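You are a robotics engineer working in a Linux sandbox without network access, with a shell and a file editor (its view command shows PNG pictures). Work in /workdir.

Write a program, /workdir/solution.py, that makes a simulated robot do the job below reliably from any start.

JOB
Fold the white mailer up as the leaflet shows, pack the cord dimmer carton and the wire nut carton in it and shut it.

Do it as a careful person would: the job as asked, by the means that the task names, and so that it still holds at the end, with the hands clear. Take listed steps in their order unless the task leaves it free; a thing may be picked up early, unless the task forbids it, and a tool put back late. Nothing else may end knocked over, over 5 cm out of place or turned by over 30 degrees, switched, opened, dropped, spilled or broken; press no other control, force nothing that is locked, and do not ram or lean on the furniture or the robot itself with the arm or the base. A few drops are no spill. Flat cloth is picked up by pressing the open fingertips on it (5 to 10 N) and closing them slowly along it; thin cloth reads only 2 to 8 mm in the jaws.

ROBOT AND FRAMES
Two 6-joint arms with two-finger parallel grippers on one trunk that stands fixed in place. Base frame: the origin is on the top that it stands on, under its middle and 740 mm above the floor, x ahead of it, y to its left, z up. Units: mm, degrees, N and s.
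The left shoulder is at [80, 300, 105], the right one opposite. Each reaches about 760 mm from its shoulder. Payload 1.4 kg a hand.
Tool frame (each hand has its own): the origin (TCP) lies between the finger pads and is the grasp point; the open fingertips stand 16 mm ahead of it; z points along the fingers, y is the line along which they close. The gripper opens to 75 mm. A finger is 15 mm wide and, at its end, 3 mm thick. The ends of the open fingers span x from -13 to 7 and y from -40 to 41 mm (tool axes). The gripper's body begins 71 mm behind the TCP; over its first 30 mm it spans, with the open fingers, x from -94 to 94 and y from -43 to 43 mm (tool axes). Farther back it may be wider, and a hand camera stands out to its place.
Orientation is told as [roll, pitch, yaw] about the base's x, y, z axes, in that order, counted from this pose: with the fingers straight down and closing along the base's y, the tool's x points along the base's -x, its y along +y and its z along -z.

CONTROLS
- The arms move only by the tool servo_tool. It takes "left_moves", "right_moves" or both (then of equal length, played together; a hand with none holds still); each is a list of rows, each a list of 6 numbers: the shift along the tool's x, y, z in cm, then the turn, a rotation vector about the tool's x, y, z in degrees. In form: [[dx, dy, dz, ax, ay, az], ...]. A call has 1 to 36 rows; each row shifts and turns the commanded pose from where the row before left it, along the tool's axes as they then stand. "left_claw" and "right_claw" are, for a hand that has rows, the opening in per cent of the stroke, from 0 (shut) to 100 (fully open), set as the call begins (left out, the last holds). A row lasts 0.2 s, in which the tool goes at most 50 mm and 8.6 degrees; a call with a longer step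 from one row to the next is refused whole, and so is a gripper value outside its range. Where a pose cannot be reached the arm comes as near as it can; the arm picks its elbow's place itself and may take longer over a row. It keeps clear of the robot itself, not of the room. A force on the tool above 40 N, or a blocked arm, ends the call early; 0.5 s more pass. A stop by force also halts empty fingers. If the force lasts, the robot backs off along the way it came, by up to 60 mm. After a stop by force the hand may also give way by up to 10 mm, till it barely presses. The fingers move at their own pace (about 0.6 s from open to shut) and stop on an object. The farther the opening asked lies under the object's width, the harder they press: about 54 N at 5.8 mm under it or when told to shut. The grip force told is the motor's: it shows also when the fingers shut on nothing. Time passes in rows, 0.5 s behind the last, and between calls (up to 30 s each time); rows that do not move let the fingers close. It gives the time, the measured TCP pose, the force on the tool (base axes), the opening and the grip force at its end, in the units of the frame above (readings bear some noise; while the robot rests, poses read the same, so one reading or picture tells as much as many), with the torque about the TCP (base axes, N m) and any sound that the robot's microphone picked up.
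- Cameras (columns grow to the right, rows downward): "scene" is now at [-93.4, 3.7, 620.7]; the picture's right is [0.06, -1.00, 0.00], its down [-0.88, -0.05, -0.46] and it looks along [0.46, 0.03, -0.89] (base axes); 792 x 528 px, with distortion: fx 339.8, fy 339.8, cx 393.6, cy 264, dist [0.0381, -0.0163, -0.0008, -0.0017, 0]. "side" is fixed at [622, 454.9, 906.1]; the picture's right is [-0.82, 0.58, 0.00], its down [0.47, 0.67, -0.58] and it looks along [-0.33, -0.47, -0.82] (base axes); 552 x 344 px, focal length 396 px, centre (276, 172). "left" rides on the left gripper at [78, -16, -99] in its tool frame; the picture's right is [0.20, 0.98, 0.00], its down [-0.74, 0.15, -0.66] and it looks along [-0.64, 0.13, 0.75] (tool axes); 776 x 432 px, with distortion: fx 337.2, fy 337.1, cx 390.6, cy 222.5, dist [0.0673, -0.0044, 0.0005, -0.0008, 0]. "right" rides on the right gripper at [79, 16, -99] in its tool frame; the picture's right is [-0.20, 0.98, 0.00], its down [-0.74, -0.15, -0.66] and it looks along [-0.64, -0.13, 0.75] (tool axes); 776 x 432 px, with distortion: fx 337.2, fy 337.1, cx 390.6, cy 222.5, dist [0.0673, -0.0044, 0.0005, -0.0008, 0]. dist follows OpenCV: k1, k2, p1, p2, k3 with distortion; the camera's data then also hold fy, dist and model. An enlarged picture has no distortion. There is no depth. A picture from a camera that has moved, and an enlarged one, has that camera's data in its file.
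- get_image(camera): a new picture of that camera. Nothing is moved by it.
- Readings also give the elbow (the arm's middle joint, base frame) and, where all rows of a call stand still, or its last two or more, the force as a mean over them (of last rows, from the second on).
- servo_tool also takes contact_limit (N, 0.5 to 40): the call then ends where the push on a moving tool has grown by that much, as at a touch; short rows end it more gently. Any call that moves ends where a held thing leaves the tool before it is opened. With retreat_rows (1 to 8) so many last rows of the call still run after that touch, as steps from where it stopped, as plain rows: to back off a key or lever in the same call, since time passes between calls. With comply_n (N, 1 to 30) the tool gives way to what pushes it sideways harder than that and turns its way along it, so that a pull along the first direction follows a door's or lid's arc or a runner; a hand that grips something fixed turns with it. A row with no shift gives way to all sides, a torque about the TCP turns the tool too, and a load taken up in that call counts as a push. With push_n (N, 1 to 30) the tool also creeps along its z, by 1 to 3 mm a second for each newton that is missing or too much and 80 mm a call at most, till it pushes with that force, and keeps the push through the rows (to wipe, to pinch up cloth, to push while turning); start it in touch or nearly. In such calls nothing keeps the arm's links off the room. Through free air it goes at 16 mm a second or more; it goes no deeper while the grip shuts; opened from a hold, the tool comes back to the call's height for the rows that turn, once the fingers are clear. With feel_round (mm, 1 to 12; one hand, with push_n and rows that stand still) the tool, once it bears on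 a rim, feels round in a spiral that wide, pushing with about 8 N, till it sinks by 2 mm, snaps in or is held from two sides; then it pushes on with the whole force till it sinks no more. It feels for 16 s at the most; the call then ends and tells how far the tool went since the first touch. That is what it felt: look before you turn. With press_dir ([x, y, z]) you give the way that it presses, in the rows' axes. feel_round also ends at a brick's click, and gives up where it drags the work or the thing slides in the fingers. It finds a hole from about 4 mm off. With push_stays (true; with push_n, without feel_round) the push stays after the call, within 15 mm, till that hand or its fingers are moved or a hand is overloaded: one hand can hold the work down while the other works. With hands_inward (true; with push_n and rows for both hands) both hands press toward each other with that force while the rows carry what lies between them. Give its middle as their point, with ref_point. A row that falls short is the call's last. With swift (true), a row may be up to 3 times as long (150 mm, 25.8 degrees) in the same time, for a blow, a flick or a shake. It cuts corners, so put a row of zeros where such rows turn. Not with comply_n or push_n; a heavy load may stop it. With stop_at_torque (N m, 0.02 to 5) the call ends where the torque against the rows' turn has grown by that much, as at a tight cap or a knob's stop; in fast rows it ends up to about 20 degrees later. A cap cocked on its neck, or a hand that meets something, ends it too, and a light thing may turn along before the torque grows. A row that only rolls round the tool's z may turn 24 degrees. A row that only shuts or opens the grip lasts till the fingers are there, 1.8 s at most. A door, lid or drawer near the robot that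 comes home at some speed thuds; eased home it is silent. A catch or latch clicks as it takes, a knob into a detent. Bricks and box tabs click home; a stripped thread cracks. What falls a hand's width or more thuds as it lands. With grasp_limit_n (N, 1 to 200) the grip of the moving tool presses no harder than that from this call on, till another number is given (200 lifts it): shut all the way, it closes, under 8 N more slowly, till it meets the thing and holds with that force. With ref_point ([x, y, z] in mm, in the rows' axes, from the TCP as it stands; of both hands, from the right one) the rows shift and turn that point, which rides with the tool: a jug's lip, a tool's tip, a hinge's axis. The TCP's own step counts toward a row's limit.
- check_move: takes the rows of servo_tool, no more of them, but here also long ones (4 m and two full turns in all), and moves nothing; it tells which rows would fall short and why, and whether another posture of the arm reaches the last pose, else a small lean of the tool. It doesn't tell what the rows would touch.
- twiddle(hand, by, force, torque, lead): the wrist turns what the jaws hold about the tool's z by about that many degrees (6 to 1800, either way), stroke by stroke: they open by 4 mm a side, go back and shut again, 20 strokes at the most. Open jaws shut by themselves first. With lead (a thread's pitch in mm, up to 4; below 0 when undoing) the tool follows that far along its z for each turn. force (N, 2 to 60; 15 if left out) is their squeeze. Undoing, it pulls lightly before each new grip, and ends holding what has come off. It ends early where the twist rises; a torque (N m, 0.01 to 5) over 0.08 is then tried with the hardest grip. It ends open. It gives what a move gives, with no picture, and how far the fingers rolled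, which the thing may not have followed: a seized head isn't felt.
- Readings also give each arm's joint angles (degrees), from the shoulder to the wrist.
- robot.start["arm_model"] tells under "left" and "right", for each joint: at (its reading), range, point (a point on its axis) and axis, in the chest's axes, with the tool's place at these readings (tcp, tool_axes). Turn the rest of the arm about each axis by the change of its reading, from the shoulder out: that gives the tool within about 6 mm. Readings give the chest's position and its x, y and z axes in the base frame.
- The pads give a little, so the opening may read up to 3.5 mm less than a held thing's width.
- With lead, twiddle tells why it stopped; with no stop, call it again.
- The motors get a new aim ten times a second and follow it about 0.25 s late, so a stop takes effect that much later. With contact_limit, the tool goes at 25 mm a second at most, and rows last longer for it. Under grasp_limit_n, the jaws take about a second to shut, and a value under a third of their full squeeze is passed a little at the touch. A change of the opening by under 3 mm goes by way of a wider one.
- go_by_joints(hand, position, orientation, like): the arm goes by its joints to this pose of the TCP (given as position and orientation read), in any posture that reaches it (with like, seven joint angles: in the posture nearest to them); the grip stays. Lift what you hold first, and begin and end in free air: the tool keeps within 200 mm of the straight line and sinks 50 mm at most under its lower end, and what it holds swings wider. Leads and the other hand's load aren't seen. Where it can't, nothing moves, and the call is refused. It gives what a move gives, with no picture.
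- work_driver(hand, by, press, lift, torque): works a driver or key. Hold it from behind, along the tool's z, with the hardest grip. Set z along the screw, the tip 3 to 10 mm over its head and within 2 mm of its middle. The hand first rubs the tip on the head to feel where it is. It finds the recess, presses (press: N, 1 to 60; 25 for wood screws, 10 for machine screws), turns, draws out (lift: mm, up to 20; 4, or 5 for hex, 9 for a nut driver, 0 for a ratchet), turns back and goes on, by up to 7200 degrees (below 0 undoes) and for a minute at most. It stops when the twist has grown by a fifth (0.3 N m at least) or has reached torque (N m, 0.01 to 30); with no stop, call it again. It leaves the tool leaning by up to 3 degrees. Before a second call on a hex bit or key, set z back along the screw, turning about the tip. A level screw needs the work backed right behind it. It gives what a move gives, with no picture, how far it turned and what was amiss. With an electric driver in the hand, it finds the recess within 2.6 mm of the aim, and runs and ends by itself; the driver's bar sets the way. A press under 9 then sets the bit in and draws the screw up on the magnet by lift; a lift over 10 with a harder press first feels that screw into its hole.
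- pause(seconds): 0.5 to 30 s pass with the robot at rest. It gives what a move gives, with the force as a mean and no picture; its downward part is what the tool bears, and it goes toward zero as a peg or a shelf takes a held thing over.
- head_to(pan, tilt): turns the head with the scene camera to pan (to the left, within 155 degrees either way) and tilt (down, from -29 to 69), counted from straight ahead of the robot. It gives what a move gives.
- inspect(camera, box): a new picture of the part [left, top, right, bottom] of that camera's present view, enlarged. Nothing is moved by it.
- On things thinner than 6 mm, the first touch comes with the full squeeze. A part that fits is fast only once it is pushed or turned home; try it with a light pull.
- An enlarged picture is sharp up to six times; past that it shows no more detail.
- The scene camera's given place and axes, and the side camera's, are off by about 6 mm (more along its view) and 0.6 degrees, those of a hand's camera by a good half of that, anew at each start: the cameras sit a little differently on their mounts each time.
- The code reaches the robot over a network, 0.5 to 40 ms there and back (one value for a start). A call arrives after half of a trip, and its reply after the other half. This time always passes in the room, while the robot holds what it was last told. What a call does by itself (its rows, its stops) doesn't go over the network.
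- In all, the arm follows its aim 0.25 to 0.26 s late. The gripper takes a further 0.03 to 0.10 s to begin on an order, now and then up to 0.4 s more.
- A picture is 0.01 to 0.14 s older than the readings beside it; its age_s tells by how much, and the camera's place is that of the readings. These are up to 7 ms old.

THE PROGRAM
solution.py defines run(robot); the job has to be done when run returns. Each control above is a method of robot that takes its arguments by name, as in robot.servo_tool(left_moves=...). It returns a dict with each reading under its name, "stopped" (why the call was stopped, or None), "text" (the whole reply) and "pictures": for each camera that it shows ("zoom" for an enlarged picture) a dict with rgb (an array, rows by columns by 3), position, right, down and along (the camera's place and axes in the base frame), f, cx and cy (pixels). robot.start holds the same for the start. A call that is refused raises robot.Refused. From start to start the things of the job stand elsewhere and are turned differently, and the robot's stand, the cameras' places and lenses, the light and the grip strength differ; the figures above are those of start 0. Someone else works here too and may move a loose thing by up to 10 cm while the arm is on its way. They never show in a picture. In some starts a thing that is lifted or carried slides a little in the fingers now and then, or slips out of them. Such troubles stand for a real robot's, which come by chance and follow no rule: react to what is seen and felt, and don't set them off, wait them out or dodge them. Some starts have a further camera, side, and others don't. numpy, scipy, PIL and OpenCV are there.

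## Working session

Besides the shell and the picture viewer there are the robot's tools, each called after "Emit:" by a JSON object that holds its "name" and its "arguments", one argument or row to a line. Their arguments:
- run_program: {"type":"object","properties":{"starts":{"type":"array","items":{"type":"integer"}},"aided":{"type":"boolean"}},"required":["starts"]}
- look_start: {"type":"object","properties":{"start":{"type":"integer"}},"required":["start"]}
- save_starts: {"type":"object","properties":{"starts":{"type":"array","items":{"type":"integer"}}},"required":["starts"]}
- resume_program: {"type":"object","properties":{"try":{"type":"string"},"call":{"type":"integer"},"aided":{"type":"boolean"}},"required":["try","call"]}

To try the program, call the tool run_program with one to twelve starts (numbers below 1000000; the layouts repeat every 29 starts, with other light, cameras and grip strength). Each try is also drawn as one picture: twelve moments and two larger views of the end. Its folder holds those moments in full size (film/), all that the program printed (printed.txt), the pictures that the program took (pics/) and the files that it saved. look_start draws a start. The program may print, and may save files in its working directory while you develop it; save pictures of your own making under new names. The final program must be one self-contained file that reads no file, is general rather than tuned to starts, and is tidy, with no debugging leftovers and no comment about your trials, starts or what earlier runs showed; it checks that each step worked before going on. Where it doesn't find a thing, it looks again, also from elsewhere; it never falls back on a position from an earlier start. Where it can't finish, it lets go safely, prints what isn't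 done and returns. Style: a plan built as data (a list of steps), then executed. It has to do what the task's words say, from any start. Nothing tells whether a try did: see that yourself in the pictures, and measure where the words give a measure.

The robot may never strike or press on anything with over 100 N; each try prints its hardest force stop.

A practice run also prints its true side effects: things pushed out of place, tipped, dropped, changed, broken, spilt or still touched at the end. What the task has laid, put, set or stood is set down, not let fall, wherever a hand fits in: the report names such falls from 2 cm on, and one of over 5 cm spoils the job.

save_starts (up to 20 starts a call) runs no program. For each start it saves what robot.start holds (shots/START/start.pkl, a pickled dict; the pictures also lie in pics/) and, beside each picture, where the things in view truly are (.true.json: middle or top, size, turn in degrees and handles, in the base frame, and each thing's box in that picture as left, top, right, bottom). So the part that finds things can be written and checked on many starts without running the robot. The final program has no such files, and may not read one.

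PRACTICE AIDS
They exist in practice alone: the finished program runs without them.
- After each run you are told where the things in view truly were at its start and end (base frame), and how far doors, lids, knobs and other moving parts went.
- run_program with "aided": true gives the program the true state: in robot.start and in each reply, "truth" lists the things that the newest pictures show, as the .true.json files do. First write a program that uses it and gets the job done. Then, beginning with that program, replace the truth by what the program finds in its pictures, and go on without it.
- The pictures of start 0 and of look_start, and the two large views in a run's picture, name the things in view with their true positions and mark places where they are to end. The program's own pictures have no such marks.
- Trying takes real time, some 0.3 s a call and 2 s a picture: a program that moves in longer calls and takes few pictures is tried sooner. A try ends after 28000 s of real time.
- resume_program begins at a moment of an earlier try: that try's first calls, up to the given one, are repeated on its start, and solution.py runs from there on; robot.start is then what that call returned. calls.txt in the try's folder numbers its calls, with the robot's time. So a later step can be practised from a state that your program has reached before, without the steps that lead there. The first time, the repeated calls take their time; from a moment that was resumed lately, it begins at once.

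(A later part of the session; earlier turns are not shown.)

Emit:
{"name": "run_program", "arguments": {
  "starts": [264,293,322,247,248,249,250,251,252,253,254,255]
}}

```text
start 264: the program ran to its end; ended at 925 s after 547 calls; force stops 0; side effects: none; picture: runs/098_start264/film.png
truly, at the start (base frame, mm): white mailer middle [398.0, -248.0, 2.0], turned -4.0 degrees; cord dimmer carton middle [732.0, -126.0, 9.0], turned -37.0 degrees; white mailer inside top [398.0, -244.0, 3.0], turned -4.0 degrees; wire nut carton middle [155.0, -43.0, 9.0], turned 110.0 degrees; white mailer front wall middle [393.0, -330.0, 2.0], turned to 0.0 degrees (shut 90.0, open 0.0); mailer leaflet middle [431.0, 191.0, 133.0], turned 13.0 degrees; white mailer right front ear middle [500.0, -336.0, 2.0], turned to -0.0 degrees (shut 90.0, open 0.0); white mailer left front ear middle [286.0, -322.0, 2.0], turned to -0.0 degrees (shut 90.0, open 0.0); white mailer right outer wall middle [518.0, -255.0, 2.0], turned to -0.0 degrees (shut 90.0, open 0.0); white mailer back wall middle [404.0, -165.0, 2.0], turned to -0.0 degrees (shut 90.0, open 0.0); white mailer left outer wall middle [278.0, -240.0, 2.0], turned to -0.0 degrees (shut 90.0, open 0.0); white mailer right wall top middle [553.0, -258.0, 2.0], turned to -0.0 degrees (shut 90.0, open 0.0); white mailer left wall top middle [244.0, -238.0, 2.0], turned to -0.0 degrees (shut 90.0, open 0.0); white mailer right back ear middle [511.0, -173.0, 2.0], turned to 0.0 degrees (shut 90.0, open 0.0); white mailer left back ear middle [296.0, -159.0, 2.0], turned to 0.0 degrees (shut 90.0, open 0.0); white mailer right inner wall middle [587.0, -260.0, 2.0], turned to -0.0 degrees (shut 90.0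, open 0.0)
truly, at the end (base frame, mm): white mailer middle [299.0, -81.0, 2.0], turned -88.0 degrees; cord dimmer carton middle [298.0, -79.0, 12.0], turned 92.0 degrees; white mailer inside top [303.0, -80.0, 3.0], turned -88.0 degrees; wire nut carton middle [296.0, -78.0, 30.0], turned 92.0 degrees; white mailer right wall top middle [302.0, -166.0, 65.0], turned to 89.9 degrees (shut 90.0, open 0.0); white mailer right front ear middle [272.0, -167.0, 33.0], turned to 89.4 degrees (shut 90.0, open 0.0); white mailer right outer wall middle [302.0, -169.0, 33.0], turned to 89.6 degrees (shut 90.0, open 0.0); white mailer right lid wing middle [303.0, -157.0, 39.0], turned to 90.3 degrees (shut 90.0, open 0.0); white mailer right inner wall middle [302.0, -162.0, 34.0], turned to 89.4 degrees (shut 90.0, open 0.0); white mailer right back ear middle [330.0, -165.0, 31.0], turned to 89.5 degrees (shut 90.0, open 0.0); white mailer lid middle [299.0, -81.0, 62.0], turned to 91.4 degrees (shut 90.0, open 0.0); white mailer front wall middle [246.0, -83.0, 33.0], turned to 87.4 degrees (shut 90.0, open 0.0); white mailer tuck flap middle [250.0, -82.0, 32.0], turned to 88.2 degrees (shut 90.0, open 0.0); white mailer back wall middle [350.0, -79.0, 33.0], turned to 91.2 degrees (shut 90.0, open 0.0); mailer leaflet middle [442.0, 198.0, 133.0], turned 15.0 degrees; white mailer left wall top middle [296.0, 5.0, 64.0], turned to 94.6 degrees (shut 90.0, open 0.0)
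truly, parts that move: white mailer front wall turns from 90 (shut) to 0 (open) degrees: 0 at the start, -24.9 to 153 on the way, 87.4 at the end; white mailer right front ear turns from 90 (shut) to 0 (open) degrees: -0 at the start, -45.4 to 148.7 on the way, 89.4 at the end; white mailer left front ear turns from 90 (shut) to 0 (open) degrees: -0 at the start, -45.4 to 149.3 on the way, 89.4 at the end; white mailer right outer wall turns from 90 (shut) to 0 (open) degrees: -0 at the start, -4.5 to 90.4 on the way, 89.6 at the end; white mailer back wall turns from 90 (shut) to 0 (open) degrees: -0 at the start, -0.2 to 138.4 on the way, 91.2 at the end; white mailer left outer wall turns from 90 (shut) to 0 (open) degrees: -0 at the start, -0.5 to 90.4 on the way, 89.6 at the end; white mailer right wall top turns from 90 (shut) to 0 (open) degrees: -0 at the start, -0.8 to 99.3 on the way, 89.9 at the end; white mailer left wall top turns from 90 (shut) to 0 (open) degrees: -0 at the start, -0.7 to 99.3 on the way, 94.6 at the end
pack the cord dimmer carton: the cord dimmer carton is not in the fingers; trying again
The mailer is folded, packed and shut.

start 293: the program ran to its end; ended at 362 s after 1966 calls; force stops 0; side effects: none; picture: runs/098_start293/film.png
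truly, at the start (base frame, mm): white mailer middle [398.0, -248.0, 2.0], turned -4.0 degrees; cord dimmer carton middle [732.0, -126.0, 9.0], turned -37.0 degrees; white mailer inside top [398.0, -244.0, 3.0], turned -4.0 degrees; wire nut carton middle [155.0, -43.0, 9.0], turned 110.0 degrees; white mailer front wall middle [393.0, -330.0, 2.0], turned to 0.0 degrees (shut 90.0, open 0.0); mailer leaflet middle [431.0, 191.0, 133.0], turned 13.0 degrees; white mailer right front ear middle [500.0, -336.0, 2.0], turned to -0.0 degrees (shut 90.0, open 0.0); white mailer left front ear middle [286.0, -322.0, 2.0], turned to -0.0 degrees (shut 90.0, open 0.0); white mailer right outer wall middle [518.0, -255.0, 2.0], turned to -0.0 degrees (shut 90.0, open 0.0); white mailer back wall middle [404.0, -165.0, 2.0], turned to -0.0 degrees (shut 90.0, open 0.0); white mailer left outer wall middle [278.0, -240.0, 2.0], turned to -0.0 degrees (shut 90.0, open 0.0); white mailer right wall top middle [553.0, -258.0, 2.0], turned to -0.0 degrees (shut 90.0, open 0.0); white mailer left wall top middle [244.0, -238.0, 2.0], turned to -0.0 degrees (shut 90.0, open 0.0); white mailer right back ear middle [511.0, -173.0, 2.0], turned to 0.0 degrees (shut 90.0, open 0.0); white mailer left back ear middle [296.0, -159.0, 2.0], turned to 0.0 degrees (shut 90.0, open 0.0); white mailer right inner wall middle [587.0, -260.0, 2.0], turned to -0.0 degrees (shut 90.0, open 0.0)
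truly, at the end (base frame, mm): white mailer middle [398.0, -248.0, 2.0], turned -4.0 degrees; cord dimmer carton middle [732.0, -126.0, 9.0], turned -37.0 degrees; white mailer inside top [398.0, -244.0, 3.0], turned -4.0 degrees; wire nut carton middle [121.0, -116.0, 9.0], turned 103.0 degrees; white mailer left front ear middle [286.0, -322.0, 2.0], turned to -0.0 degrees (shut 90.0, open 0.0); white mailer left outer wall middle [278.0, -240.0, 2.0], turned to -0.0 degrees (shut 90.0, open 0.0); white mailer left wall top middle [244.0, -238.0, 2.0], turned to -0.0 degrees (shut 90.0, open 0.0); white mailer left inner wall middle [210.0, -235.0, 2.0], turned to -0.0 degrees (shut 90.0, open 0.0); white mailer front wall middle [393.0, -330.0, 2.0], turned to 0.0 degrees (shut 90.0, open 0.0); white mailer left back ear middle [296.0, -159.0, 2.0], turned to 0.0 degrees (shut 90.0, open 0.0); white mailer back wall middle [404.0, -165.0, 2.0], turned to -0.0 degrees (shut 90.0, open 0.0); white mailer left lid wing middle [309.0, -77.0, 2.0], turned to 0.0 degrees (shut 90.0, open 0.0); white mailer right front ear middle [500.0, -336.0, 2.0], turned to -0.0 degrees (shut 90.0, open 0.0); white mailer right outer wall middle [518.0, -255.0, 2.0], turned to -0.0 degrees (shut 90.0, open 0.0); white mailer lid middle [409.0, -84.0, 2.0], turned to -0.0 degrees (shut 90.0, open 0.0); white mailer right back ear middle [511.0, -173.0, 2.0], turned to 0.0 degrees (shut 90.0, open 0.0)
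truly, parts that move: white mailer front wall turns from 90 (shut) to 0 (open) degrees: 0 at the start, 0 to 0 on the way, 0 at the end; white mailer right front ear turns from 90 (shut) to 0 (open) degrees: -0 at the start, -0 to -0 on the way, -0 at the end; white mailer left front ear turns from 90 (shut) to 0 (open) degrees: -0 at the start, -0 to -0 on the way, -0 at the end; white mailer right outer wall turns from 90 (shut) to 0 (open) degrees: -0 at the start, -0 to -0 on the way, -0 at the end; white mailer back wall turns from 90 (shut) to 0 (open) degrees: -0 at the start, -0 to -0 on the way, -0 at the end; white mailer left outer wall turns from 90 (shut) to 0 (open) degrees: -0 at the start, -0 to -0 on the way, -0 at the end; white mailer right wall top turns from 90 (shut) to 0 (open) degrees: -0 at the start, -0 to -0 on the way, -0 at the end; white mailer left wall top turns from 90 (shut) to 0 (open) degrees: -0 at the start, -0 to -0 on the way, -0 at the end
make room by the wire nut carton: there is no free place for the wire nut carton; trying again
make room by the wire nut carton: there is no free place for the wire nut carton; trying again
make room by the wire nut carton: there is no free place for the wire nut carton; trying again
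make room by the wire nut carton: there is no free place for the wire nut carton; trying again
Stopped: there is no free place for the wire nut carton.
Not done: make room by the wire nut carton; draw the blank between the hands; check the arms at the place of work; bring the cord dimmer carton within reach; bring the wire nut carton within reach; break the crease of the front wall; raise the front wall and the back wall; turn the box round; stand the front wall upright; fold the left back ear in; fold the left front ear in; fold the right back ear in; fold the right front ear in; roll the left side wall in; roll the right side wall in; pack the cord dimmer carton; pack the wire nut carton; crease the wings of the lid; fold the left wing square; fold the right wing square; fold the flap; shut the lid; press the lid home; push the box off the place of the leaflet; put the leaflet back.

start 322: the program ran to its end; ended at 903 s after 513 calls; force stops 0; side effects: none; picture: runs/098_start322/film.png
truly, at the start (base frame, mm): white mailer middle [398.0, -248.0, 2.0], turned -4.0 degrees; cord dimmer carton middle [732.0, -126.0, 9.0], turned -37.0 degrees; white mailer inside top [398.0, -244.0, 3.0], turned -4.0 degrees; wire nut carton middle [155.0, -43.0, 9.0], turned 110.0 degrees; white mailer front wall middle [393.0, -330.0, 2.0], turned to 0.0 degrees (shut 90.0, open 0.0); mailer leaflet middle [431.0, 191.0, 133.0], turned 13.0 degrees; white mailer right front ear middle [500.0, -336.0, 2.0], turned to -0.0 degrees (shut 90.0, open 0.0); white mailer left front ear middle [286.0, -322.0, 2.0], turned to -0.0 degrees (shut 90.0, open 0.0); white mailer right outer wall middle [518.0, -255.0, 2.0], turned to -0.0 degrees (shut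 90.0, open 0.0); white mailer back wall middle [404.0, -165.0, 2.0], turned to -0.0 degrees (shut 90.0, open 0.0); white mailer left outer wall middle [278.0, -240.0, 2.0], turned to -0.0 degrees (shut 90.0, open 0.0); white mailer right wall top middle [553.0, -258.0, 2.0], turned to -0.0 degrees (shut 90.0, open 0.0); white mailer left wall top middle [244.0, -238.0, 2.0], turned to -0.0 degrees (shut 90.0, open 0.0); white mailer right back ear middle [511.0, -173.0, 2.0], turned to 0.0 degrees (shut 90.0, open 0.0); white mailer left back ear middle [296.0, -159.0, 2.0], turned to 0.0 degrees (shut 90.0, open 0.0); white mailer right inner wall middle [587.0, -260.0, 2.0], turned to -0.0 degrees (shut 90.0, open 0.0)
truly, at the end (base frame, mm): white mailer middle [291.0, -79.0, 2.0], turned -89.0 degrees; cord dimmer carton middle [289.0, -81.0, 12.0], turned -88.0 degrees; white mailer inside top [295.0, -79.0, 3.0], turned -89.0 degrees; wire nut carton middle [288.0, -78.0, 30.0], turned 91.0 degrees; white mailer right wall top middle [293.0, -165.0, 65.0], turned to 89.9 degrees (shut 90.0, open 0.0); white mailer right outer wall middle [293.0, -168.0, 33.0], turned to 89.6 degrees (shut 90.0, open 0.0); white mailer right front ear middle [263.0, -165.0, 32.0], turned to 89.4 degrees (shut 90.0, open 0.0); white mailer right inner wall middle [293.0, -161.0, 34.0], turned to 89.5 degrees (shut 90.0, open 0.0); white mailer right lid wing middle [294.0, -156.0, 39.0], turned to 90.8 degrees (shut 90.0, open 0.0); white mailer right back ear middle [321.0, -164.0, 31.0], turned to 89.5 degrees (shut 90.0, open 0.0); white mailer lid middle [291.0, -79.0, 62.0], turned to 91.4 degrees (shut 90.0, open 0.0); white mailer front wall middle [239.0, -81.0,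 33.0], turned to 88.7 degrees (shut 90.0, open 0.0); white mailer tuck flap middle [242.0, -80.0, 32.0], turned to 88.2 degrees (shut 90.0, open 0.0); mailer leaflet middle [428.0, 197.0, 133.0], turned 15.0 degrees; white mailer back wall middle [342.0, -78.0, 33.0], turned to 91.2 degrees (shut 90.0, open 0.0); white mailer left wall top middle [289.0, 6.0, 64.0], turned to 93.6 degrees (shut 90.0, open 0.0)
truly, parts that move: white mailer front wall turns from 90 (shut) to 0 (open) degrees: 0 at the start, -24 to 157.5 on the way, 88.7 at the end; white mailer right front ear turns from 90 (shut) to 0 (open) degrees: -0 at the start, -61.3 to 148.6 on the way, 89.4 at the end; white mailer left front ear turns from 90 (shut) to 0 (open) degrees: -0 at the start, -61.3 to 149.1 on the way, 89.4 at the end; white mailer right outer wall turns from 90 (shut) to 0 (open) degrees: -0 at the start, -4 to 90.4 on the way, 89.6 at the end; white mailer back wall turns from 90 (shut) to 0 (open) degrees: -0 at the start, -0.2 to 138.3 on the way, 91.2 at the end; white mailer left outer wall turns from 90 (shut) to 0 (open) degrees: -0 at the start, -2.6 to 90.4 on the way, 89.6 at the end; white mailer right wall top turns from 90 (shut) to 0 (open) degrees: -0 at the start, -0.8 to 99.2 on the way, 89.9 at the end; white mailer left wall top turns from 90 (shut) to 0 (open) degrees: -0 at the start, -0.8 to 98.9 on the way, 93.6 at the end
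The mailer is folded, packed and shut.

start 247: the program ran to its end; ended at 719 s after 408 calls; force stops 0; side effects: none; picture: runs/098_start247/film.png
truly, at the start (base frame, mm): white mailer middle [185.0, 115.0, 2.0], turned 97.0 degrees; cord dimmer carton middle [249.0, 452.0, 9.0], turned -180.0 degrees; white mailer inside top [181.0, 114.0, 3.0], turned 97.0 degrees; wire nut carton middle [162.0, -177.0, 9.0], turned 97.0 degrees; yellow t-shirt middle [0.0, 678.0, 35.0], its own corners (two of the hem, then the upper outer ends) [[27.0, 636.0, 1.0], [-10.0, 676.0, 1.0], [27.0, 791.0, 1.0], [36.0, 708.0, 1.0]], the middle of its top edge [21.0, 710.0, 58.0], 16% lying open; white mailer left inner wall middle [207.0, -73.0, 2.0], turned to -0.0 degrees (shut 90.0, open 0.0); white mailer right inner wall middle [163.0, 302.0, 2.0], turned to -0.0 degrees (shut 90.0, open 0.0); white mailer left wall top middle [203.0, -39.0, 2.0], turned to -0.0 degrees (shut 90.0, open 0.0); white link lead middle [52.0, 925.0, 3.0]; white mailer left front ear middle [279.0, 18.0, 2.0], turned to -0.0 degrees (shut 90.0, open 0.0); white mailer right wall top middle [167.0, 269.0, 2.0], turned to -0.0 degrees (shut 90.0, open 0.0); white mailer left outer wall middle [199.0, -4.0, 2.0], turned to -0.0 degrees (shut 90.0, open 0.0); blue link lead middle [-48.0, 900.0, 2.0]; white mailer right outer wall middle [171.0, 234.0, 2.0], turned to -0.0 degrees (shut 90.0, open 0.0); white mailer right front ear middle [254.0, 231.0, 2.0], turned to -0.0 degrees (shut 90.0, open 0.0); white mailer left back ear middle [117.0, -1.0, 2.0], turned to 0.0 degrees (shut 90.0, open 0.0)
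truly, at the end (base frame, mm): white mailer middle [301.0, -3.0, 2.0], turned -91.0 degrees; cord dimmer carton middle [298.0, -6.0, 12.0], turned 88.0 degrees; white mailer inside top [305.0, -3.0, 3.0], turned -91.0 degrees; wire nut carton middle [297.0, -2.0, 30.0], turned 90.0 degrees; white mailer right wall top middle [299.0, -88.0, 64.0], turned to 94.9 degrees (shut 90.0, open 0.0); white mailer left wall top middle [303.0, 83.0, 65.0], turned to 91.0 degrees (shut 90.0, open 0.0); white mailer right outer wall middle [299.0, -91.0, 33.0], turned to 89.6 degrees (shut 90.0, open 0.0); white mailer right front ear middle [269.0, -87.0, 32.0], turned to 89.4 degrees (shut 90.0, open 0.0); white mailer left outer wall middle [303.0, 86.0, 33.0], turned to 89.6 degrees (shut 90.0, open 0.0); white mailer left front ear middle [273.0, 83.0, 32.0], turned to 89.4 degrees (shut 90.0, open 0.0); white mailer right inner wall middle [299.0, -84.0, 33.0], turned to 84.4 degrees (shut 90.0, open 0.0); white mailer right lid wing middle [300.0, -79.0, 39.0], turned to 91.1 degrees (shut 90.0, open 0.0); white mailer right back ear middle [327.0, -88.0, 31.0], turned to 89.5 degrees (shut 90.0, open 0.0); white mailer left inner wall middle [303.0, 79.0, 34.0], turned to 88.4 degrees (shut 90.0, open 0.0); white mailer left lid wing middle [304.0, 74.0, 39.0], turned to 90.1 degrees (shut 90.0, open 0.0); white mailer left back ear middle [331.0, 82.0, 31.0], turned to 89.5 degrees (shut 90.0, open 0.0)
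truly, parts that move: white mailer left inner wall turns from 90 (shut) to 0 (open) degrees: -0 at the start, -0.1 to 109.7 on the way, 88.4 at the end; white mailer right inner wall turns from 90 (shut) to 0 (open) degrees: -0 at the start, -0 to 112 on the way, 84.4 at the end; white mailer left wall top turns from 90 (shut) to 0 (open) degrees: -0 at the start, -0.8 to 98.3 on the way, 91 at the end; white mailer left front ear turns from 90 (shut) to 0 (open) degrees: -0 at the start, -52.4 to 148.8 on the way, 89.4 at the end; white mailer right wall top turns from 90 (shut) to 0 (open) degrees: -0 at the start, -0.6 to 98.2 on the way, 94.9 at the end; white mailer left outer wall turns from 90 (shut) to 0 (open) degrees: -0 at the start, -0.1 to 90.4 on the way, 89.6 at the end; white mailer right outer wall turns from 90 (shut) to 0 (open) degrees: -0 at the start, -4.1 to 90.4 on the way, 89.6 at the end; white mailer right front ear turns from 90 (shut) to 0 (open) degrees: -0 at the start, -52.4 to 148.5 on the way, 89.4 at the end
The mailer is folded, packed and shut.

start 248: the program ran to its end; ended at 718 s after 397 calls; force stops 0; side effects: none; picture: runs/098_start248/film.png
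truly, at the start (base frame, mm): white mailer middle [266.0, 175.0, 2.0], turned 105.0 degrees; cord dimmer carton middle [130.0, 449.0, 9.0], turned -89.0 degrees; white mailer inside top [262.0, 174.0, 3.0], turned 105.0 degrees; wire nut carton middle [192.0, -209.0, 9.0], turned 134.0 degrees; white mailer right front ear middle [316.0, 300.0, 2.0], turned to -0.0 degrees (shut 90.0, open 0.0); white mailer front wall middle [345.0, 197.0, 2.0], turned to 0.0 degrees (shut 90.0, open 0.0); white mailer right outer wall middle [234.0, 291.0, 2.0], turned to -0.0 degrees (shut 90.0, open 0.0); white mailer right wall top middle [225.0, 325.0, 2.0], turned to -0.0 degrees (shut 90.0, open 0.0); white mailer right inner wall middle [216.0, 357.0, 2.0], turned to -0.0 degrees (shut 90.0, open 0.0); white mailer left front ear middle [372.0, 93.0, 2.0], turned to -0.0 degrees (shut 90.0, open 0.0); white mailer right back ear middle [159.0, 258.0, 2.0], turned to 0.0 degrees (shut 90.0, open 0.0); white mailer back wall middle [185.0, 153.0, 2.0], turned to -0.0 degrees (shut 90.0, open 0.0); white mailer left outer wall middle [297.0, 59.0, 2.0], turned to -0.0 degrees (shut 90.0, open 0.0); white mailer left wall top middle [306.0, 26.0, 2.0], turned to -0.0 degrees (shut 90.0, open 0.0); white mailer left inner wall middle [315.0, -7.0, 2.0], turned to -0.0 degrees (shut 90.0, open 0.0); white mailer left back ear middle [215.0, 50.0, 2.0], turned to 0.0 degrees (shut 90.0, open 0.0)
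truly, at the end (base frame, mm): white mailer middle [293.0, 6.0, 2.0], turned -89.0 degrees; cord dimmer carton middle [292.0, 5.0, 12.0], turned 91.0 degrees; white mailer inside top [297.0, 6.0, 3.0], turned -89.0 degrees; wire nut carton middle [291.0, 5.0, 30.0], turned 91.0 degrees; white mailer left wall top middle [292.0, 91.0, 65.0], turned to 90.8 degrees (shut 90.0, open 0.0); white mailer right wall top middle [294.0, -80.0, 64.0], turned to 94.8 degrees (shut 90.0, open 0.0); white mailer left outer wall middle [292.0, 94.0, 33.0], turned to 89.6 degrees (shut 90.0, open 0.0); white mailer left front ear middle [262.0, 90.0, 32.0], turned to 89.4 degrees (shut 90.0, open 0.0); white mailer right outer wall middle [294.0, -83.0, 33.0], turned to 89.6 degrees (shut 90.0, open 0.0); white mailer right front ear middle [264.0, -80.0, 32.0], turned to 89.4 degrees (shut 90.0, open 0.0); white mailer left inner wall middle [292.0, 87.0, 34.0], turned to 88.5 degrees (shut 90.0, open 0.0); white mailer left lid wing middle [294.0, 83.0, 39.0], turned to 90.1 degrees (shut 90.0, open 0.0); white mailer left back ear middle [321.0, 91.0, 31.0], turned to 89.5 degrees (shut 90.0, open 0.0); white mailer right inner wall middle [294.0, -76.0, 33.0], turned to 84.5 degrees (shut 90.0, open 0.0); white mailer right lid wing middle [296.0, -71.0, 39.0], turned to 90.5 degrees (shut 90.0, open 0.0); white mailer right back ear middle [323.0, -79.0, 31.0], turned to 89.5 degrees (shut 90.0, open 0.0)
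truly, parts that move: white mailer right front ear turns from 90 (shut) to 0 (open) degrees: -0 at the start, -48.5 to 148.7 on the way, 89.4 at the end; white mailer front wall turns from 90 (shut) to 0 (open) degrees: 0 at the start, -25.2 to 153.8 on the way, 87.7 at the end; white mailer right outer wall turns from 90 (shut) to 0 (open) degrees: -0 at the start, -3.8 to 90.4 on the way, 89.6 at the end; white mailer right wall top turns from 90 (shut) to 0 (open) degrees: -0 at the start, -0.7 to 98.8 on the way, 94.8 at the end; white mailer right inner wall turns from 90 (shut) to 0 (open) degrees: -0 at the start, -0 to 110.4 on the way, 84.5 at the end; white mailer left front ear turns from 90 (shut) to 0 (open) degrees: -0 at the start, -48.5 to 149.1 on the way, 89.4 at the end; white mailer right back ear turns from 90 (shut) to 0 (open) degrees: 0 at the start, 0 to 150.9 on the way, 89.5 at the end; white mailer back wall turns from 90 (shut) to 0 (open) degrees: -0 at the start, -0 to 138 on the way, 91.2 at the end
The mailer is folded, packed and shut.

start 249: the program ran to its end; ended at 787 s after 442 calls; force stops 3, the hardest at 40 N; side effects: none; picture: runs/098_start249/film.png
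truly, at the start (base frame, mm): white mailer middle [250.0, 75.0, 2.0], turned 70.0 degrees; cord dimmer carton middle [162.0, 519.0, 9.0], turned -173.0 degrees; white mailer inside top [246.0, 76.0, 3.0], turned 70.0 degrees; wire nut carton middle [70.0, -132.0, 9.0], turned -11.0 degrees; white mailer right inner wall middle [314.0, 253.0, 2.0], turned to -0.0 degrees (shut 90.0, open 0.0); white mailer right wall top middle [302.0, 221.0, 2.0], turned to -0.0 degrees (shut 90.0, open 0.0); white mailer right front ear middle [363.0, 149.0, 2.0], turned to -0.0 degrees (shut 90.0, open 0.0); white mailer right outer wall middle [291.0, 188.0, 2.0], turned to -0.0 degrees (shut 90.0, open 0.0); white mailer right back ear middle [210.0, 204.0, 2.0], turned to 0.0 degrees (shut 90.0, open 0.0); white mailer front wall middle [328.0, 47.0, 2.0], turned to 0.0 degrees (shut 90.0, open 0.0); white mailer left front ear middle [290.0, -54.0, 2.0], turned to -0.0 degrees (shut 90.0, open 0.0); white mailer right lid wing middle [129.0, 225.0, 2.0], turned to 0.0 degrees (shut 90.0, open 0.0); white mailer left inner wall middle [186.0, -103.0, 2.0], turned to -0.0 degrees (shut 90.0, open 0.0); white mailer back wall middle [172.0, 103.0, 2.0], turned to -0.0 degrees (shut 90.0, open 0.0); white mailer left wall top middle [198.0, -71.0, 2.0], turned to -0.0 degrees (shut 90.0, open 0.0); white mailer left outer wall middle [209.0, -38.0, 2.0], turned to -0.0 degrees (shut 90.0, open 0.0)
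truly, at the end (base frame, mm): white mailer middle [297.0, 0.0, 2.0], turned -90.0 degrees; cord dimmer carton middle [294.0, 1.0, 12.0], turned 91.0 degrees; white mailer inside top [301.0, 0.0, 3.0], turned -90.0 degrees; wire nut carton middle [292.0, 2.0, 30.0], turned 91.0 degrees; white mailer right wall top middle [297.0, -85.0, 64.0], turned to 94.1 degrees (shut 90.0, open 0.0); white mailer left wall top middle [296.0, 86.0, 64.0], turned to 92.7 degrees (shut 90.0, open 0.0); white mailer right outer wall middle [297.0, -88.0, 33.0], turned to 89.6 degrees (shut 90.0, open 0.0); white mailer left outer wall middle [296.0, 89.0, 33.0], turned to 89.6 degrees (shut 90.0, open 0.0); white mailer right front ear middle [266.0, -85.0, 33.0], turned to 89.4 degrees (shut 90.0, open 0.0); white mailer left front ear middle [265.0, 85.0, 33.0], turned to 89.4 degrees (shut 90.0, open 0.0); white mailer right inner wall middle [297.0, -81.0, 33.0], turned to 85.2 degrees (shut 90.0, open 0.0); white mailer left inner wall middle [296.0, 82.0, 34.0], turned to 86.6 degrees (shut 90.0, open 0.0); white mailer right lid wing middle [299.0, -76.0, 39.0], turned to 90.6 degrees (shut 90.0, open 0.0); white mailer left lid wing middle [298.0, 77.0, 39.0], turned to 91.1 degrees (shut 90.0, open 0.0); white mailer right back ear middle [326.0, -85.0, 31.0], turned to 89.5 degrees (shut 90.0, open 0.0); white mailer left back ear middle [324.0, 86.0, 31.0], turned to 89.5 degrees (shut 90.0, open 0.0)
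truly, parts that move: white mailer right inner wall turns from 90 (shut) to 0 (open) degrees: -0 at the start, -0 to 109.9 on the way, 85.2 at the end; white mailer right wall top turns from 90 (shut) to 0 (open) degrees: -0 at the start, -0.7 to 98.9 on the way, 94.1 at the end; white mailer right front ear turns from 90 (shut) to 0 (open) degrees: -0 at the start, -38.7 to 148.7 on the way, 89.4 at the end; white mailer right outer wall turns from 90 (shut) to 0 (open) degrees: -0 at the start, -4.5 to 90.4 on the way, 89.6 at the end; white mailer right back ear turns from 90 (shut) to 0 (open) degrees: 0 at the start, 0 to 148.8 on the way, 89.5 at the end; white mailer front wall turns from 90 (shut) to 0 (open) degrees: 0 at the start, -25.8 to 151.2 on the way, 86 at the end; white mailer left front ear turns from 90 (shut) to 0 (open) degrees: -0 at the start, -38.7 to 148.5 on the way, 89.4 at the end; white mailer right lid wing turns from 90 (shut) to 0 (open) degrees: 0 at the start, 0 to 172 on the way, 90.6 at the end
draw the blank between the hands: stopped in row 5 (left hand): the force on the tool passed its limit at 40 N (the readings are from after the stop); the commanded pose is now the measured one; trying again
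pack the cord dimmer carton: stopped in row 12 (left hand): the held thing left the tool; the commanded pose is now the measured one; trying again
The mailer is folded, packed and shut.

start 250: the program ran to its end; ended at 746 s after 414 calls; force stops 0; side effects: none; picture: runs/098_start250/film.png
truly, at the start (base frame, mm): white mailer middle [217.0, 197.0, 2.0], turned 103.0 degrees; cord dimmer carton middle [206.0, 557.0, 9.0], turned 18.0 degrees; white mailer inside top [213.0, 196.0, 3.0], turned 103.0 degrees; wire nut carton middle [123.0, -123.0, 9.0], turned 1.0 degrees; white mailer right front ear middle [272.0, 320.0, 2.0], turned to -0.0 degrees (shut 90.0, open 0.0); white mailer front wall middle [297.0, 216.0, 2.0], turned to 0.0 degrees (shut 90.0, open 0.0); white mailer left front ear middle [320.0, 111.0, 2.0], turned to -0.0 degrees (shut 90.0, open 0.0); white mailer right outer wall middle [190.0, 314.0, 2.0], turned to -0.0 degrees (shut 90.0, open 0.0); white mailer right wall top middle [182.0, 348.0, 2.0], turned to -0.0 degrees (shut 90.0, open 0.0); white mailer right inner wall middle [174.0, 381.0, 2.0], turned to -0.0 degrees (shut 90.0, open 0.0); white mailer left outer wall middle [244.0, 80.0, 2.0], turned to -0.0 degrees (shut 90.0, open 0.0); white mailer right back ear middle [113.0, 284.0, 2.0], turned to 0.0 degrees (shut 90.0, open 0.0); white mailer back wall middle [136.0, 178.0, 2.0], turned to -0.0 degrees (shut 90.0, open 0.0); white mailer left wall top middle [252.0, 46.0, 2.0], turned to -0.0 degrees (shut 90.0, open 0.0); white mailer left inner wall middle [259.0, 13.0, 2.0], turned to -0.0 degrees (shut 90.0, open 0.0); white mailer left back ear middle [161.0, 74.0, 2.0], turned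 to 0.0 degrees (shut 90.0, open 0.0)
truly, at the end (base frame, mm): white mailer middle [296.0, 2.0, 2.0], turned -92.0 degrees; cord dimmer carton middle [293.0, 1.0, 12.0], turned -92.0 degrees; white mailer inside top [300.0, 2.0, 3.0], turned -92.0 degrees; white mailer left wall top middle [299.0, 88.0, 64.0], turned to 92.2 degrees (shut 90.0, open 0.0); white mailer right wall top middle [293.0, -83.0, 64.0], turned to 94.6 degrees (shut 90.0, open 0.0); white mailer left outer wall middle [299.0, 91.0, 33.0], turned to 89.6 degrees (shut 90.0, open 0.0); white mailer left front ear middle [269.0, 89.0, 33.0], turned to 89.4 degrees (shut 90.0, open 0.0); white mailer right outer wall middle [292.0, -86.0, 33.0], turned to 89.6 degrees (shut 90.0, open 0.0); white mailer right front ear middle [262.0, -81.0, 33.0], turned to 89.4 degrees (shut 90.0, open 0.0); white mailer left inner wall middle [299.0, 84.0, 34.0], turned to 87.2 degrees (shut 90.0, open 0.0); white mailer right inner wall middle [293.0, -79.0, 33.0], turned to 84.7 degrees (shut 90.0, open 0.0); white mailer left lid wing middle [300.0, 79.0, 39.0], turned to 90.3 degrees (shut 90.0, open 0.0); white mailer right lid wing middle [294.0, -74.0, 39.0], turned to 90.8 degrees (shut 90.0, open 0.0); white mailer right back ear middle [321.0, -84.0, 31.0], turned to 89.5 degrees (shut 90.0, open 0.0); white mailer left back ear middle [327.0, 86.0, 31.0], turned to 89.5 degrees (shut 90.0, open 0.0); white mailer lid middle [296.0, 2.0, 62.0], turned to 91.4 degrees (shut 90.0, open 0.0)
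truly, parts that move: white mailer right front ear turns from 90 (shut) to 0 (open) degrees: -0 at the start, -45.5 to 148.9 on the way, 89.4 at the end; white mailer front wall turns from 90 (shut) to 0 (open) degrees: 0 at the start, -24.9 to 152.9 on the way, 86.6 at the end; white mailer left front ear turns from 90 (shut) to 0 (open) degrees: -0 at the start, -45.5 to 148.8 on the way, 89.4 at the end; white mailer right outer wall turns from 90 (shut) to 0 (open) degrees: -0 at the start, -4.6 to 90.4 on the way, 89.6 at the end; white mailer right wall top turns from 90 (shut) to 0 (open) degrees: -0 at the start, -0.7 to 99.1 on the way, 94.6 at the end; white mailer right inner wall turns from 90 (shut) to 0 (open) degrees: -0 at the start, -0 to 111.3 on the way, 84.7 at the end; white mailer left outer wall turns from 90 (shut) to 0 (open) degrees: -0 at the start, -0.6 to 90.4 on the way, 89.6 at the end; white mailer right back ear turns from 90 (shut) to 0 (open) degrees: 0 at the start, 0 to 150.2 on the way, 89.5 at the end
The mailer is folded, packed and shut.

start 251: the program ran to its end; ended at 722 s after 403 calls; force stops 0; side effects: none; picture: runs/098_start251/film.png
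truly, at the start (base frame, mm): white mailer middle [148.0, 27.0, 2.0], turned 108.0 degrees; cord dimmer carton middle [155.0, 464.0, 9.0], turned 4.0 degrees; white mailer inside top [144.0, 25.0, 3.0], turned 108.0 degrees; wire nut carton middle [250.0, -235.0, 9.0], turned -167.0 degrees; white mailer left inner wall middle [205.0, -153.0, 2.0], turned to -0.0 degrees (shut 90.0, open 0.0); white mailer right front ear middle [194.0, 154.0, 2.0], turned to -0.0 degrees (shut 90.0, open 0.0); white mailer left wall top middle [195.0, -121.0, 2.0], turned to -0.0 degrees (shut 90.0, open 0.0); white mailer left front ear middle [258.0, -51.0, 2.0], turned to -0.0 degrees (shut 90.0, open 0.0); white mailer front wall middle [227.0, 51.0, 2.0], turned to 0.0 degrees (shut 90.0, open 0.0); white mailer left outer wall middle [184.0, -88.0, 2.0], turned to -0.0 degrees (shut 90.0, open 0.0); white mailer right inner wall middle [91.0, 207.0, 2.0], turned to -0.0 degrees (shut 90.0, open 0.0); white mailer right wall top middle [102.0, 174.0, 2.0], turned to -0.0 degrees (shut 90.0, open 0.0); white mailer right outer wall middle [112.0, 141.0, 2.0], turned to -0.0 degrees (shut 90.0, open 0.0); white mailer left back ear middle [103.0, -101.0, 2.0], turned to 0.0 degrees (shut 90.0, open 0.0); white mailer right back ear middle [38.0, 105.0, 2.0], turned to 0.0 degrees (shut 90.0, open 0.0); white mailer left lid wing middle [22.0, -118.0, 2.0], turned to 0.0 degrees (shut 90.0, open 0.0)
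truly, at the end (base frame, mm): white mailer middle [273.0, 2.0, 2.0], turned -90.0 degrees; cord dimmer carton middle [271.0, 2.0, 12.0], turned -90.0 degrees; white mailer inside top [277.0, 2.0, 3.0], turned -90.0 degrees; wire nut carton middle [272.0, 1.0, 30.0], turned -90.0 degrees; white mailer left wall top middle [273.0, 87.0, 64.0], turned to 92.7 degrees (shut 90.0, open 0.0); white mailer right wall top middle [274.0, -83.0, 64.0], turned to 93.1 degrees (shut 90.0, open 0.0); white mailer left outer wall middle [273.0, 91.0, 33.0], turned to 89.6 degrees (shut 90.0, open 0.0); white mailer left front ear middle [243.0, 87.0, 33.0], turned to 89.4 degrees (shut 90.0, open 0.0); white mailer left inner wall middle [273.0, 84.0, 34.0], turned to 86.7 degrees (shut 90.0, open 0.0); white mailer right outer wall middle [274.0, -86.0, 33.0], turned to 89.6 degrees (shut 90.0, open 0.0); white mailer left back ear middle [301.0, 87.0, 31.0], turned to 89.5 degrees (shut 90.0, open 0.0); white mailer left lid wing middle [275.0, 79.0, 39.0], turned to 90.7 degrees (shut 90.0, open 0.0); white mailer right front ear middle [243.0, -83.0, 33.0], turned to 89.4 degrees (shut 90.0, open 0.0); white mailer right inner wall middle [274.0, -79.0, 34.0], turned to 86.2 degrees (shut 90.0, open 0.0); white mailer right back ear middle [302.0, -83.0, 31.0], turned to 89.5 degrees (shut 90.0, open 0.0); white mailer right lid wing middle [275.0, -75.0, 39.0], turned to 90.3 degrees (shut 90.0, open 0.0)
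truly, parts that move: white mailer left inner wall turns from 90 (shut) to 0 (open) degrees: -0 at the start, -0 to 109.5 on the way, 86.7 at the end; white mailer right front ear turns from 90 (shut) to 0 (open) degrees: -0 at the start, -51.5 to 148.4 on the way, 89.4 at the end; white mailer left wall top turns from 90 (shut) to 0 (open) degrees: -0 at the start, -0.8 to 98.3 on the way, 92.7 at the end; white mailer left front ear turns from 90 (shut) to 0 (open) degrees: -0 at the start, -51.5 to 148.8 on the way, 89.4 at the end; white mailer front wall turns from 90 (shut) to 0 (open) degrees: 0 at the start, -24.4 to 154.6 on the way, 87.4 at the end; white mailer left outer wall turns from 90 (shut) to 0 (open) degrees: -0 at the start, -0.9 to 90.4 on the way, 89.6 at the end; white mailer right inner wall turns from 90 (shut) to 0 (open) degrees: -0 at the start, -0 to 109.9 on the way, 86.2 at the end; white mailer right wall top turns from 90 (shut) to 0 (open) degrees: -0 at the start, -0.7 to 99.3 on the way, 93.1 at the end
The mailer is folded, packed and shut.

start 252: the program ran to its end; ended at 773 s after 420 calls; force stops 3, the hardest at 40 N; side effects: none; picture: runs/098_start252/film.png
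truly, at the start (base frame, mm): white mailer middle [236.0, 218.0, 2.0], turned 117.0 degrees; cord dimmer carton middle [53.0, 573.0, 9.0], turned 159.0 degrees; white mailer inside top [232.0, 216.0, 3.0], turned 117.0 degrees; wire nut carton middle [241.0, -60.0, 9.0], turned 50.0 degrees; white mailer front wall middle [309.0, 255.0, 2.0], turned to 0.0 degrees (shut 90.0, open 0.0); white mailer left front ear middle [357.0, 159.0, 2.0], turned to -0.0 degrees (shut 90.0, open 0.0); white mailer right front ear middle [260.0, 351.0, 2.0], turned to -0.0 degrees (shut 90.0, open 0.0); white mailer left outer wall middle [290.0, 111.0, 2.0], turned to -0.0 degrees (shut 90.0, open 0.0); white mailer right outer wall middle [182.0, 325.0, 2.0], turned to -0.0 degrees (shut 90.0, open 0.0); white mailer left wall top middle [305.0, 80.0, 2.0], turned to -0.0 degrees (shut 90.0, open 0.0); white mailer right wall top middle [166.0, 357.0, 2.0], turned to -0.0 degrees (shut 90.0, open 0.0); white mailer left inner wall middle [321.0, 50.0, 2.0], turned to -0.0 degrees (shut 90.0, open 0.0); white mailer right inner wall middle [151.0, 387.0, 2.0], turned to -0.0 degrees (shut 90.0, open 0.0); white mailer back wall middle [161.0, 181.0, 2.0], turned to -0.0 degrees (shut 90.0, open 0.0); white mailer left back ear middle [211.0, 86.0, 2.0], turned to 0.0 degrees (shut 90.0, open 0.0); white mailer right back ear middle [114.0, 278.0, 2.0], turned to 0.0 degrees (shut 90.0, open 0.0)
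truly, at the end (base frame, mm): white mailer middle [294.0, -9.0, 2.0], turned -90.0 degrees; cord dimmer carton middle [291.0, -9.0, 12.0], turned -90.0 degrees; white mailer inside top [298.0, -9.0, 3.0], turned -90.0 degrees; wire nut carton middle [291.0, -9.0, 30.0], turned 92.0 degrees; white mailer right wall top middle [294.0, -94.0, 64.0], turned to 94.4 degrees (shut 90.0, open 0.0); white mailer left wall top middle [293.0, 76.0, 65.0], turned to 90.8 degrees (shut 90.0, open 0.0); white mailer right outer wall middle [294.0, -97.0, 33.0], turned to 89.6 degrees (shut 90.0, open 0.0); white mailer right front ear middle [264.0, -94.0, 33.0], turned to 89.4 degrees (shut 90.0, open 0.0); white mailer right inner wall middle [294.0, -90.0, 33.0], turned to 85.0 degrees (shut 90.0, open 0.0); white mailer right lid wing middle [296.0, -86.0, 39.0], turned to 90.4 degrees (shut 90.0, open 0.0); white mailer left outer wall middle [293.0, 80.0, 33.0], turned to 89.6 degrees (shut 90.0, open 0.0); white mailer right back ear middle [323.0, -94.0, 31.0], turned to 89.5 degrees (shut 90.0, open 0.0); white mailer left front ear middle [263.0, 76.0, 33.0], turned to 89.4 degrees (shut 90.0, open 0.0); white mailer left inner wall middle [293.0, 73.0, 34.0], turned to 88.5 degrees (shut 90.0, open 0.0); white mailer left lid wing middle [294.0, 68.0, 39.0], turned to 90.9 degrees (shut 90.0, open 0.0); white mailer left back ear middle [321.0, 77.0, 31.0], turned to 89.5 degrees (shut 90.0, open 0.0)
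truly, parts that move: white mailer front wall turns from 90 (shut) to 0 (open) degrees: 0 at the start, -24 to 152.7 on the way, 87.3 at the end; white mailer left front ear turns from 90 (shut) to 0 (open) degrees: -0 at the start, -44.4 to 149.2 on the way, 89.4 at the end; white mailer right front ear turns from 90 (shut) to 0 (open) degrees: -0 at the start, -44.4 to 148.6 on the way, 89.4 at the end; white mailer left outer wall turns from 90 (shut) to 0 (open) degrees: -0 at the start, -0.7 to 90.4 on the way, 89.6 at the end; white mailer right outer wall turns from 90 (shut) to 0 (open) degrees: -0 at the start, -4.7 to 90.4 on the way, 89.6 at the end; white mailer left wall top turns from 90 (shut) to 0 (open) degrees: -0 at the start, -0.9 to 98.9 on the way, 90.8 at the end; white mailer right wall top turns from 90 (shut) to 0 (open) degrees: -0 at the start, -0.7 to 98.1 on the way, 94.4 at the end; white mailer left inner wall turns from 90 (shut) to 0 (open) degrees: -0 at the start, -0 to 112 on the way, 88.5 at the end
roll the left side wall in: stopped in row 3 (left hand): the force on the tool passed its limit at 40 N (the readings are from after the stop); the commanded pose is now the measured one; trying again
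The mailer is folded, packed and shut.

start 253: the program ran to its end; ended at 102 s after 70 calls; force stops 0; side effects: none; picture: runs/098_start253/film.png
truly, at the start (base frame, mm): white mailer middle [253.0, 135.0, 2.0], turned 60.0 degrees; cord dimmer carton middle [122.0, 525.0, 9.0], turned -145.0 degrees; white mailer inside top [250.0, 137.0, 3.0], turned 60.0 degrees; wire nut carton middle [161.0, -159.0, 9.0], turned 114.0 degrees; white mailer right inner wall middle [347.0, 299.0, 2.0], turned to -0.0 degrees (shut 90.0, open 0.0); white mailer right wall top middle [330.0, 269.0, 2.0], turned to -0.0 degrees (shut 90.0, open 0.0); white mailer right outer wall middle [313.0, 239.0, 2.0], turned to -0.0 degrees (shut 90.0, open 0.0); white mailer right front ear middle [378.0, 188.0, 2.0], turned to -0.0 degrees (shut 90.0, open 0.0); white mailer right back ear middle [236.0, 269.0, 2.0], turned to 0.0 degrees (shut 90.0, open 0.0); white mailer front wall middle [325.0, 94.0, 2.0], turned to 0.0 degrees (shut 90.0, open 0.0); white mailer right lid wing middle [161.0, 303.0, 2.0], turned to 0.0 degrees (shut 90.0, open 0.0); white mailer back wall middle [181.0, 176.0, 2.0], turned to -0.0 degrees (shut 90.0, open 0.0); white mailer lid middle [111.0, 217.0, 2.0], turned to -0.0 degrees (shut 90.0, open 0.0); white mailer left front ear middle [271.0, 1.0, 2.0], turned to -0.0 degrees (shut 90.0, open 0.0); white mailer left outer wall middle [194.0, 31.0, 2.0], turned to -0.0 degrees (shut 90.0, open 0.0); white mailer left back ear middle [129.0, 82.0, 2.0], turned to 0.0 degrees (shut 90.0, open 0.0)
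truly, at the end (base frame, mm): white mailer middle [253.0, 135.0, 2.0], turned 60.0 degrees; cord dimmer carton middle [122.0, 525.0, 9.0], turned -145.0 degrees; white mailer inside top [250.0, 137.0, 3.0], turned 60.0 degrees; wire nut carton middle [-30.0, -170.0, 9.0], turned -120.0 degrees; white mailer right back ear middle [236.0, 269.0, 2.0], turned to 0.0 degrees (shut 90.0, open 0.0); white mailer right wall top middle [330.0, 269.0, 2.0], turned to -0.0 degrees (shut 90.0, open 0.0); white mailer right outer wall middle [313.0, 239.0, 2.0], turned to -0.0 degrees (shut 90.0, open 0.0); white mailer right inner wall middle [347.0, 299.0, 2.0], turned to -0.0 degrees (shut 90.0, open 0.0); white mailer right lid wing middle [161.0, 303.0, 2.0], turned to 0.0 degrees (shut 90.0, open 0.0); white mailer back wall middle [181.0, 176.0, 2.0], turned to -0.0 degrees (shut 90.0, open 0.0); white mailer left inner wall middle [160.0, -29.0, 2.0], turned to -0.0 degrees (shut 90.0, open 0.0); white mailer right front ear middle [378.0, 188.0, 2.0], turned to -0.0 degrees (shut 90.0, open 0.0); white mailer lid middle [111.0, 217.0, 2.0], turned to -0.0 degrees (shut 90.0, open 0.0); white mailer left wall top middle [176.0, 0.0, 2.0], turned to -0.0 degrees (shut 90.0, open 0.0); white mailer front wall middle [325.0, 94.0, 2.0], turned to 0.0 degrees (shut 90.0, open 0.0); white mailer tuck flap middle [43.0, 255.0, 2.0], turned to -0.0 degrees (shut 90.0, open 0.0)
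truly, parts that move: white mailer right inner wall turns from 90 (shut) to 0 (open) degrees: -0 at the start, -0 to -0 on the way, -0 at the end; white mailer right wall top turns from 90 (shut) to 0 (open) degrees: -0 at the start, -0 to -0 on the way, -0 at the end; white mailer right outer wall turns from 90 (shut) to 0 (open) degrees: -0 at the start, -0 to -0 on the way, -0 at the end; white mailer right front ear turns from 90 (shut) to 0 (open) degrees: -0 at the start, -0 to -0 on the way, -0 at the end; white mailer right back ear turns from 90 (shut) to 0 (open) degrees: 0 at the start, 0 to 0 on the way, 0 at the end; white mailer front wall turns from 90 (shut) to 0 (open) degrees: 0 at the start, 0 to 0 on the way, 0 at the end; white mailer right lid wing turns from 90 (shut) to 0 (open) degrees: 0 at the start, 0 to 0 on the way, 0 at the end; white mailer back wall turns from 90 (shut) to 0 (open) degrees: -0 at the start, -0 to -0 on the way, -0 at the end
Stopped: it found no way there; nothing moved.
Not done: make room by the wire nut carton; draw the blank between the hands; check the arms at the place of work; bring the cord dimmer carton within reach; bring the wire nut carton within reach; break the crease of the front wall; raise the front wall and the back wall; turn the box round; stand the front wall upright; fold the left back ear in; fold the left front ear in; fold the right back ear in; fold the right front ear in; roll the left side wall in; roll the right side wall in; pack the cord dimmer carton; pack the wire nut carton; crease the wings of the lid; fold the left wing square; fold the right wing square; fold the flap; shut the lid; press the lid home; push the box off the place of the leaflet; put the leaflet back.

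start 254: the program ran to its end; ended at 710 s after 404 calls; force stops 0; side effects: none; picture: runs/098_start254/film.png
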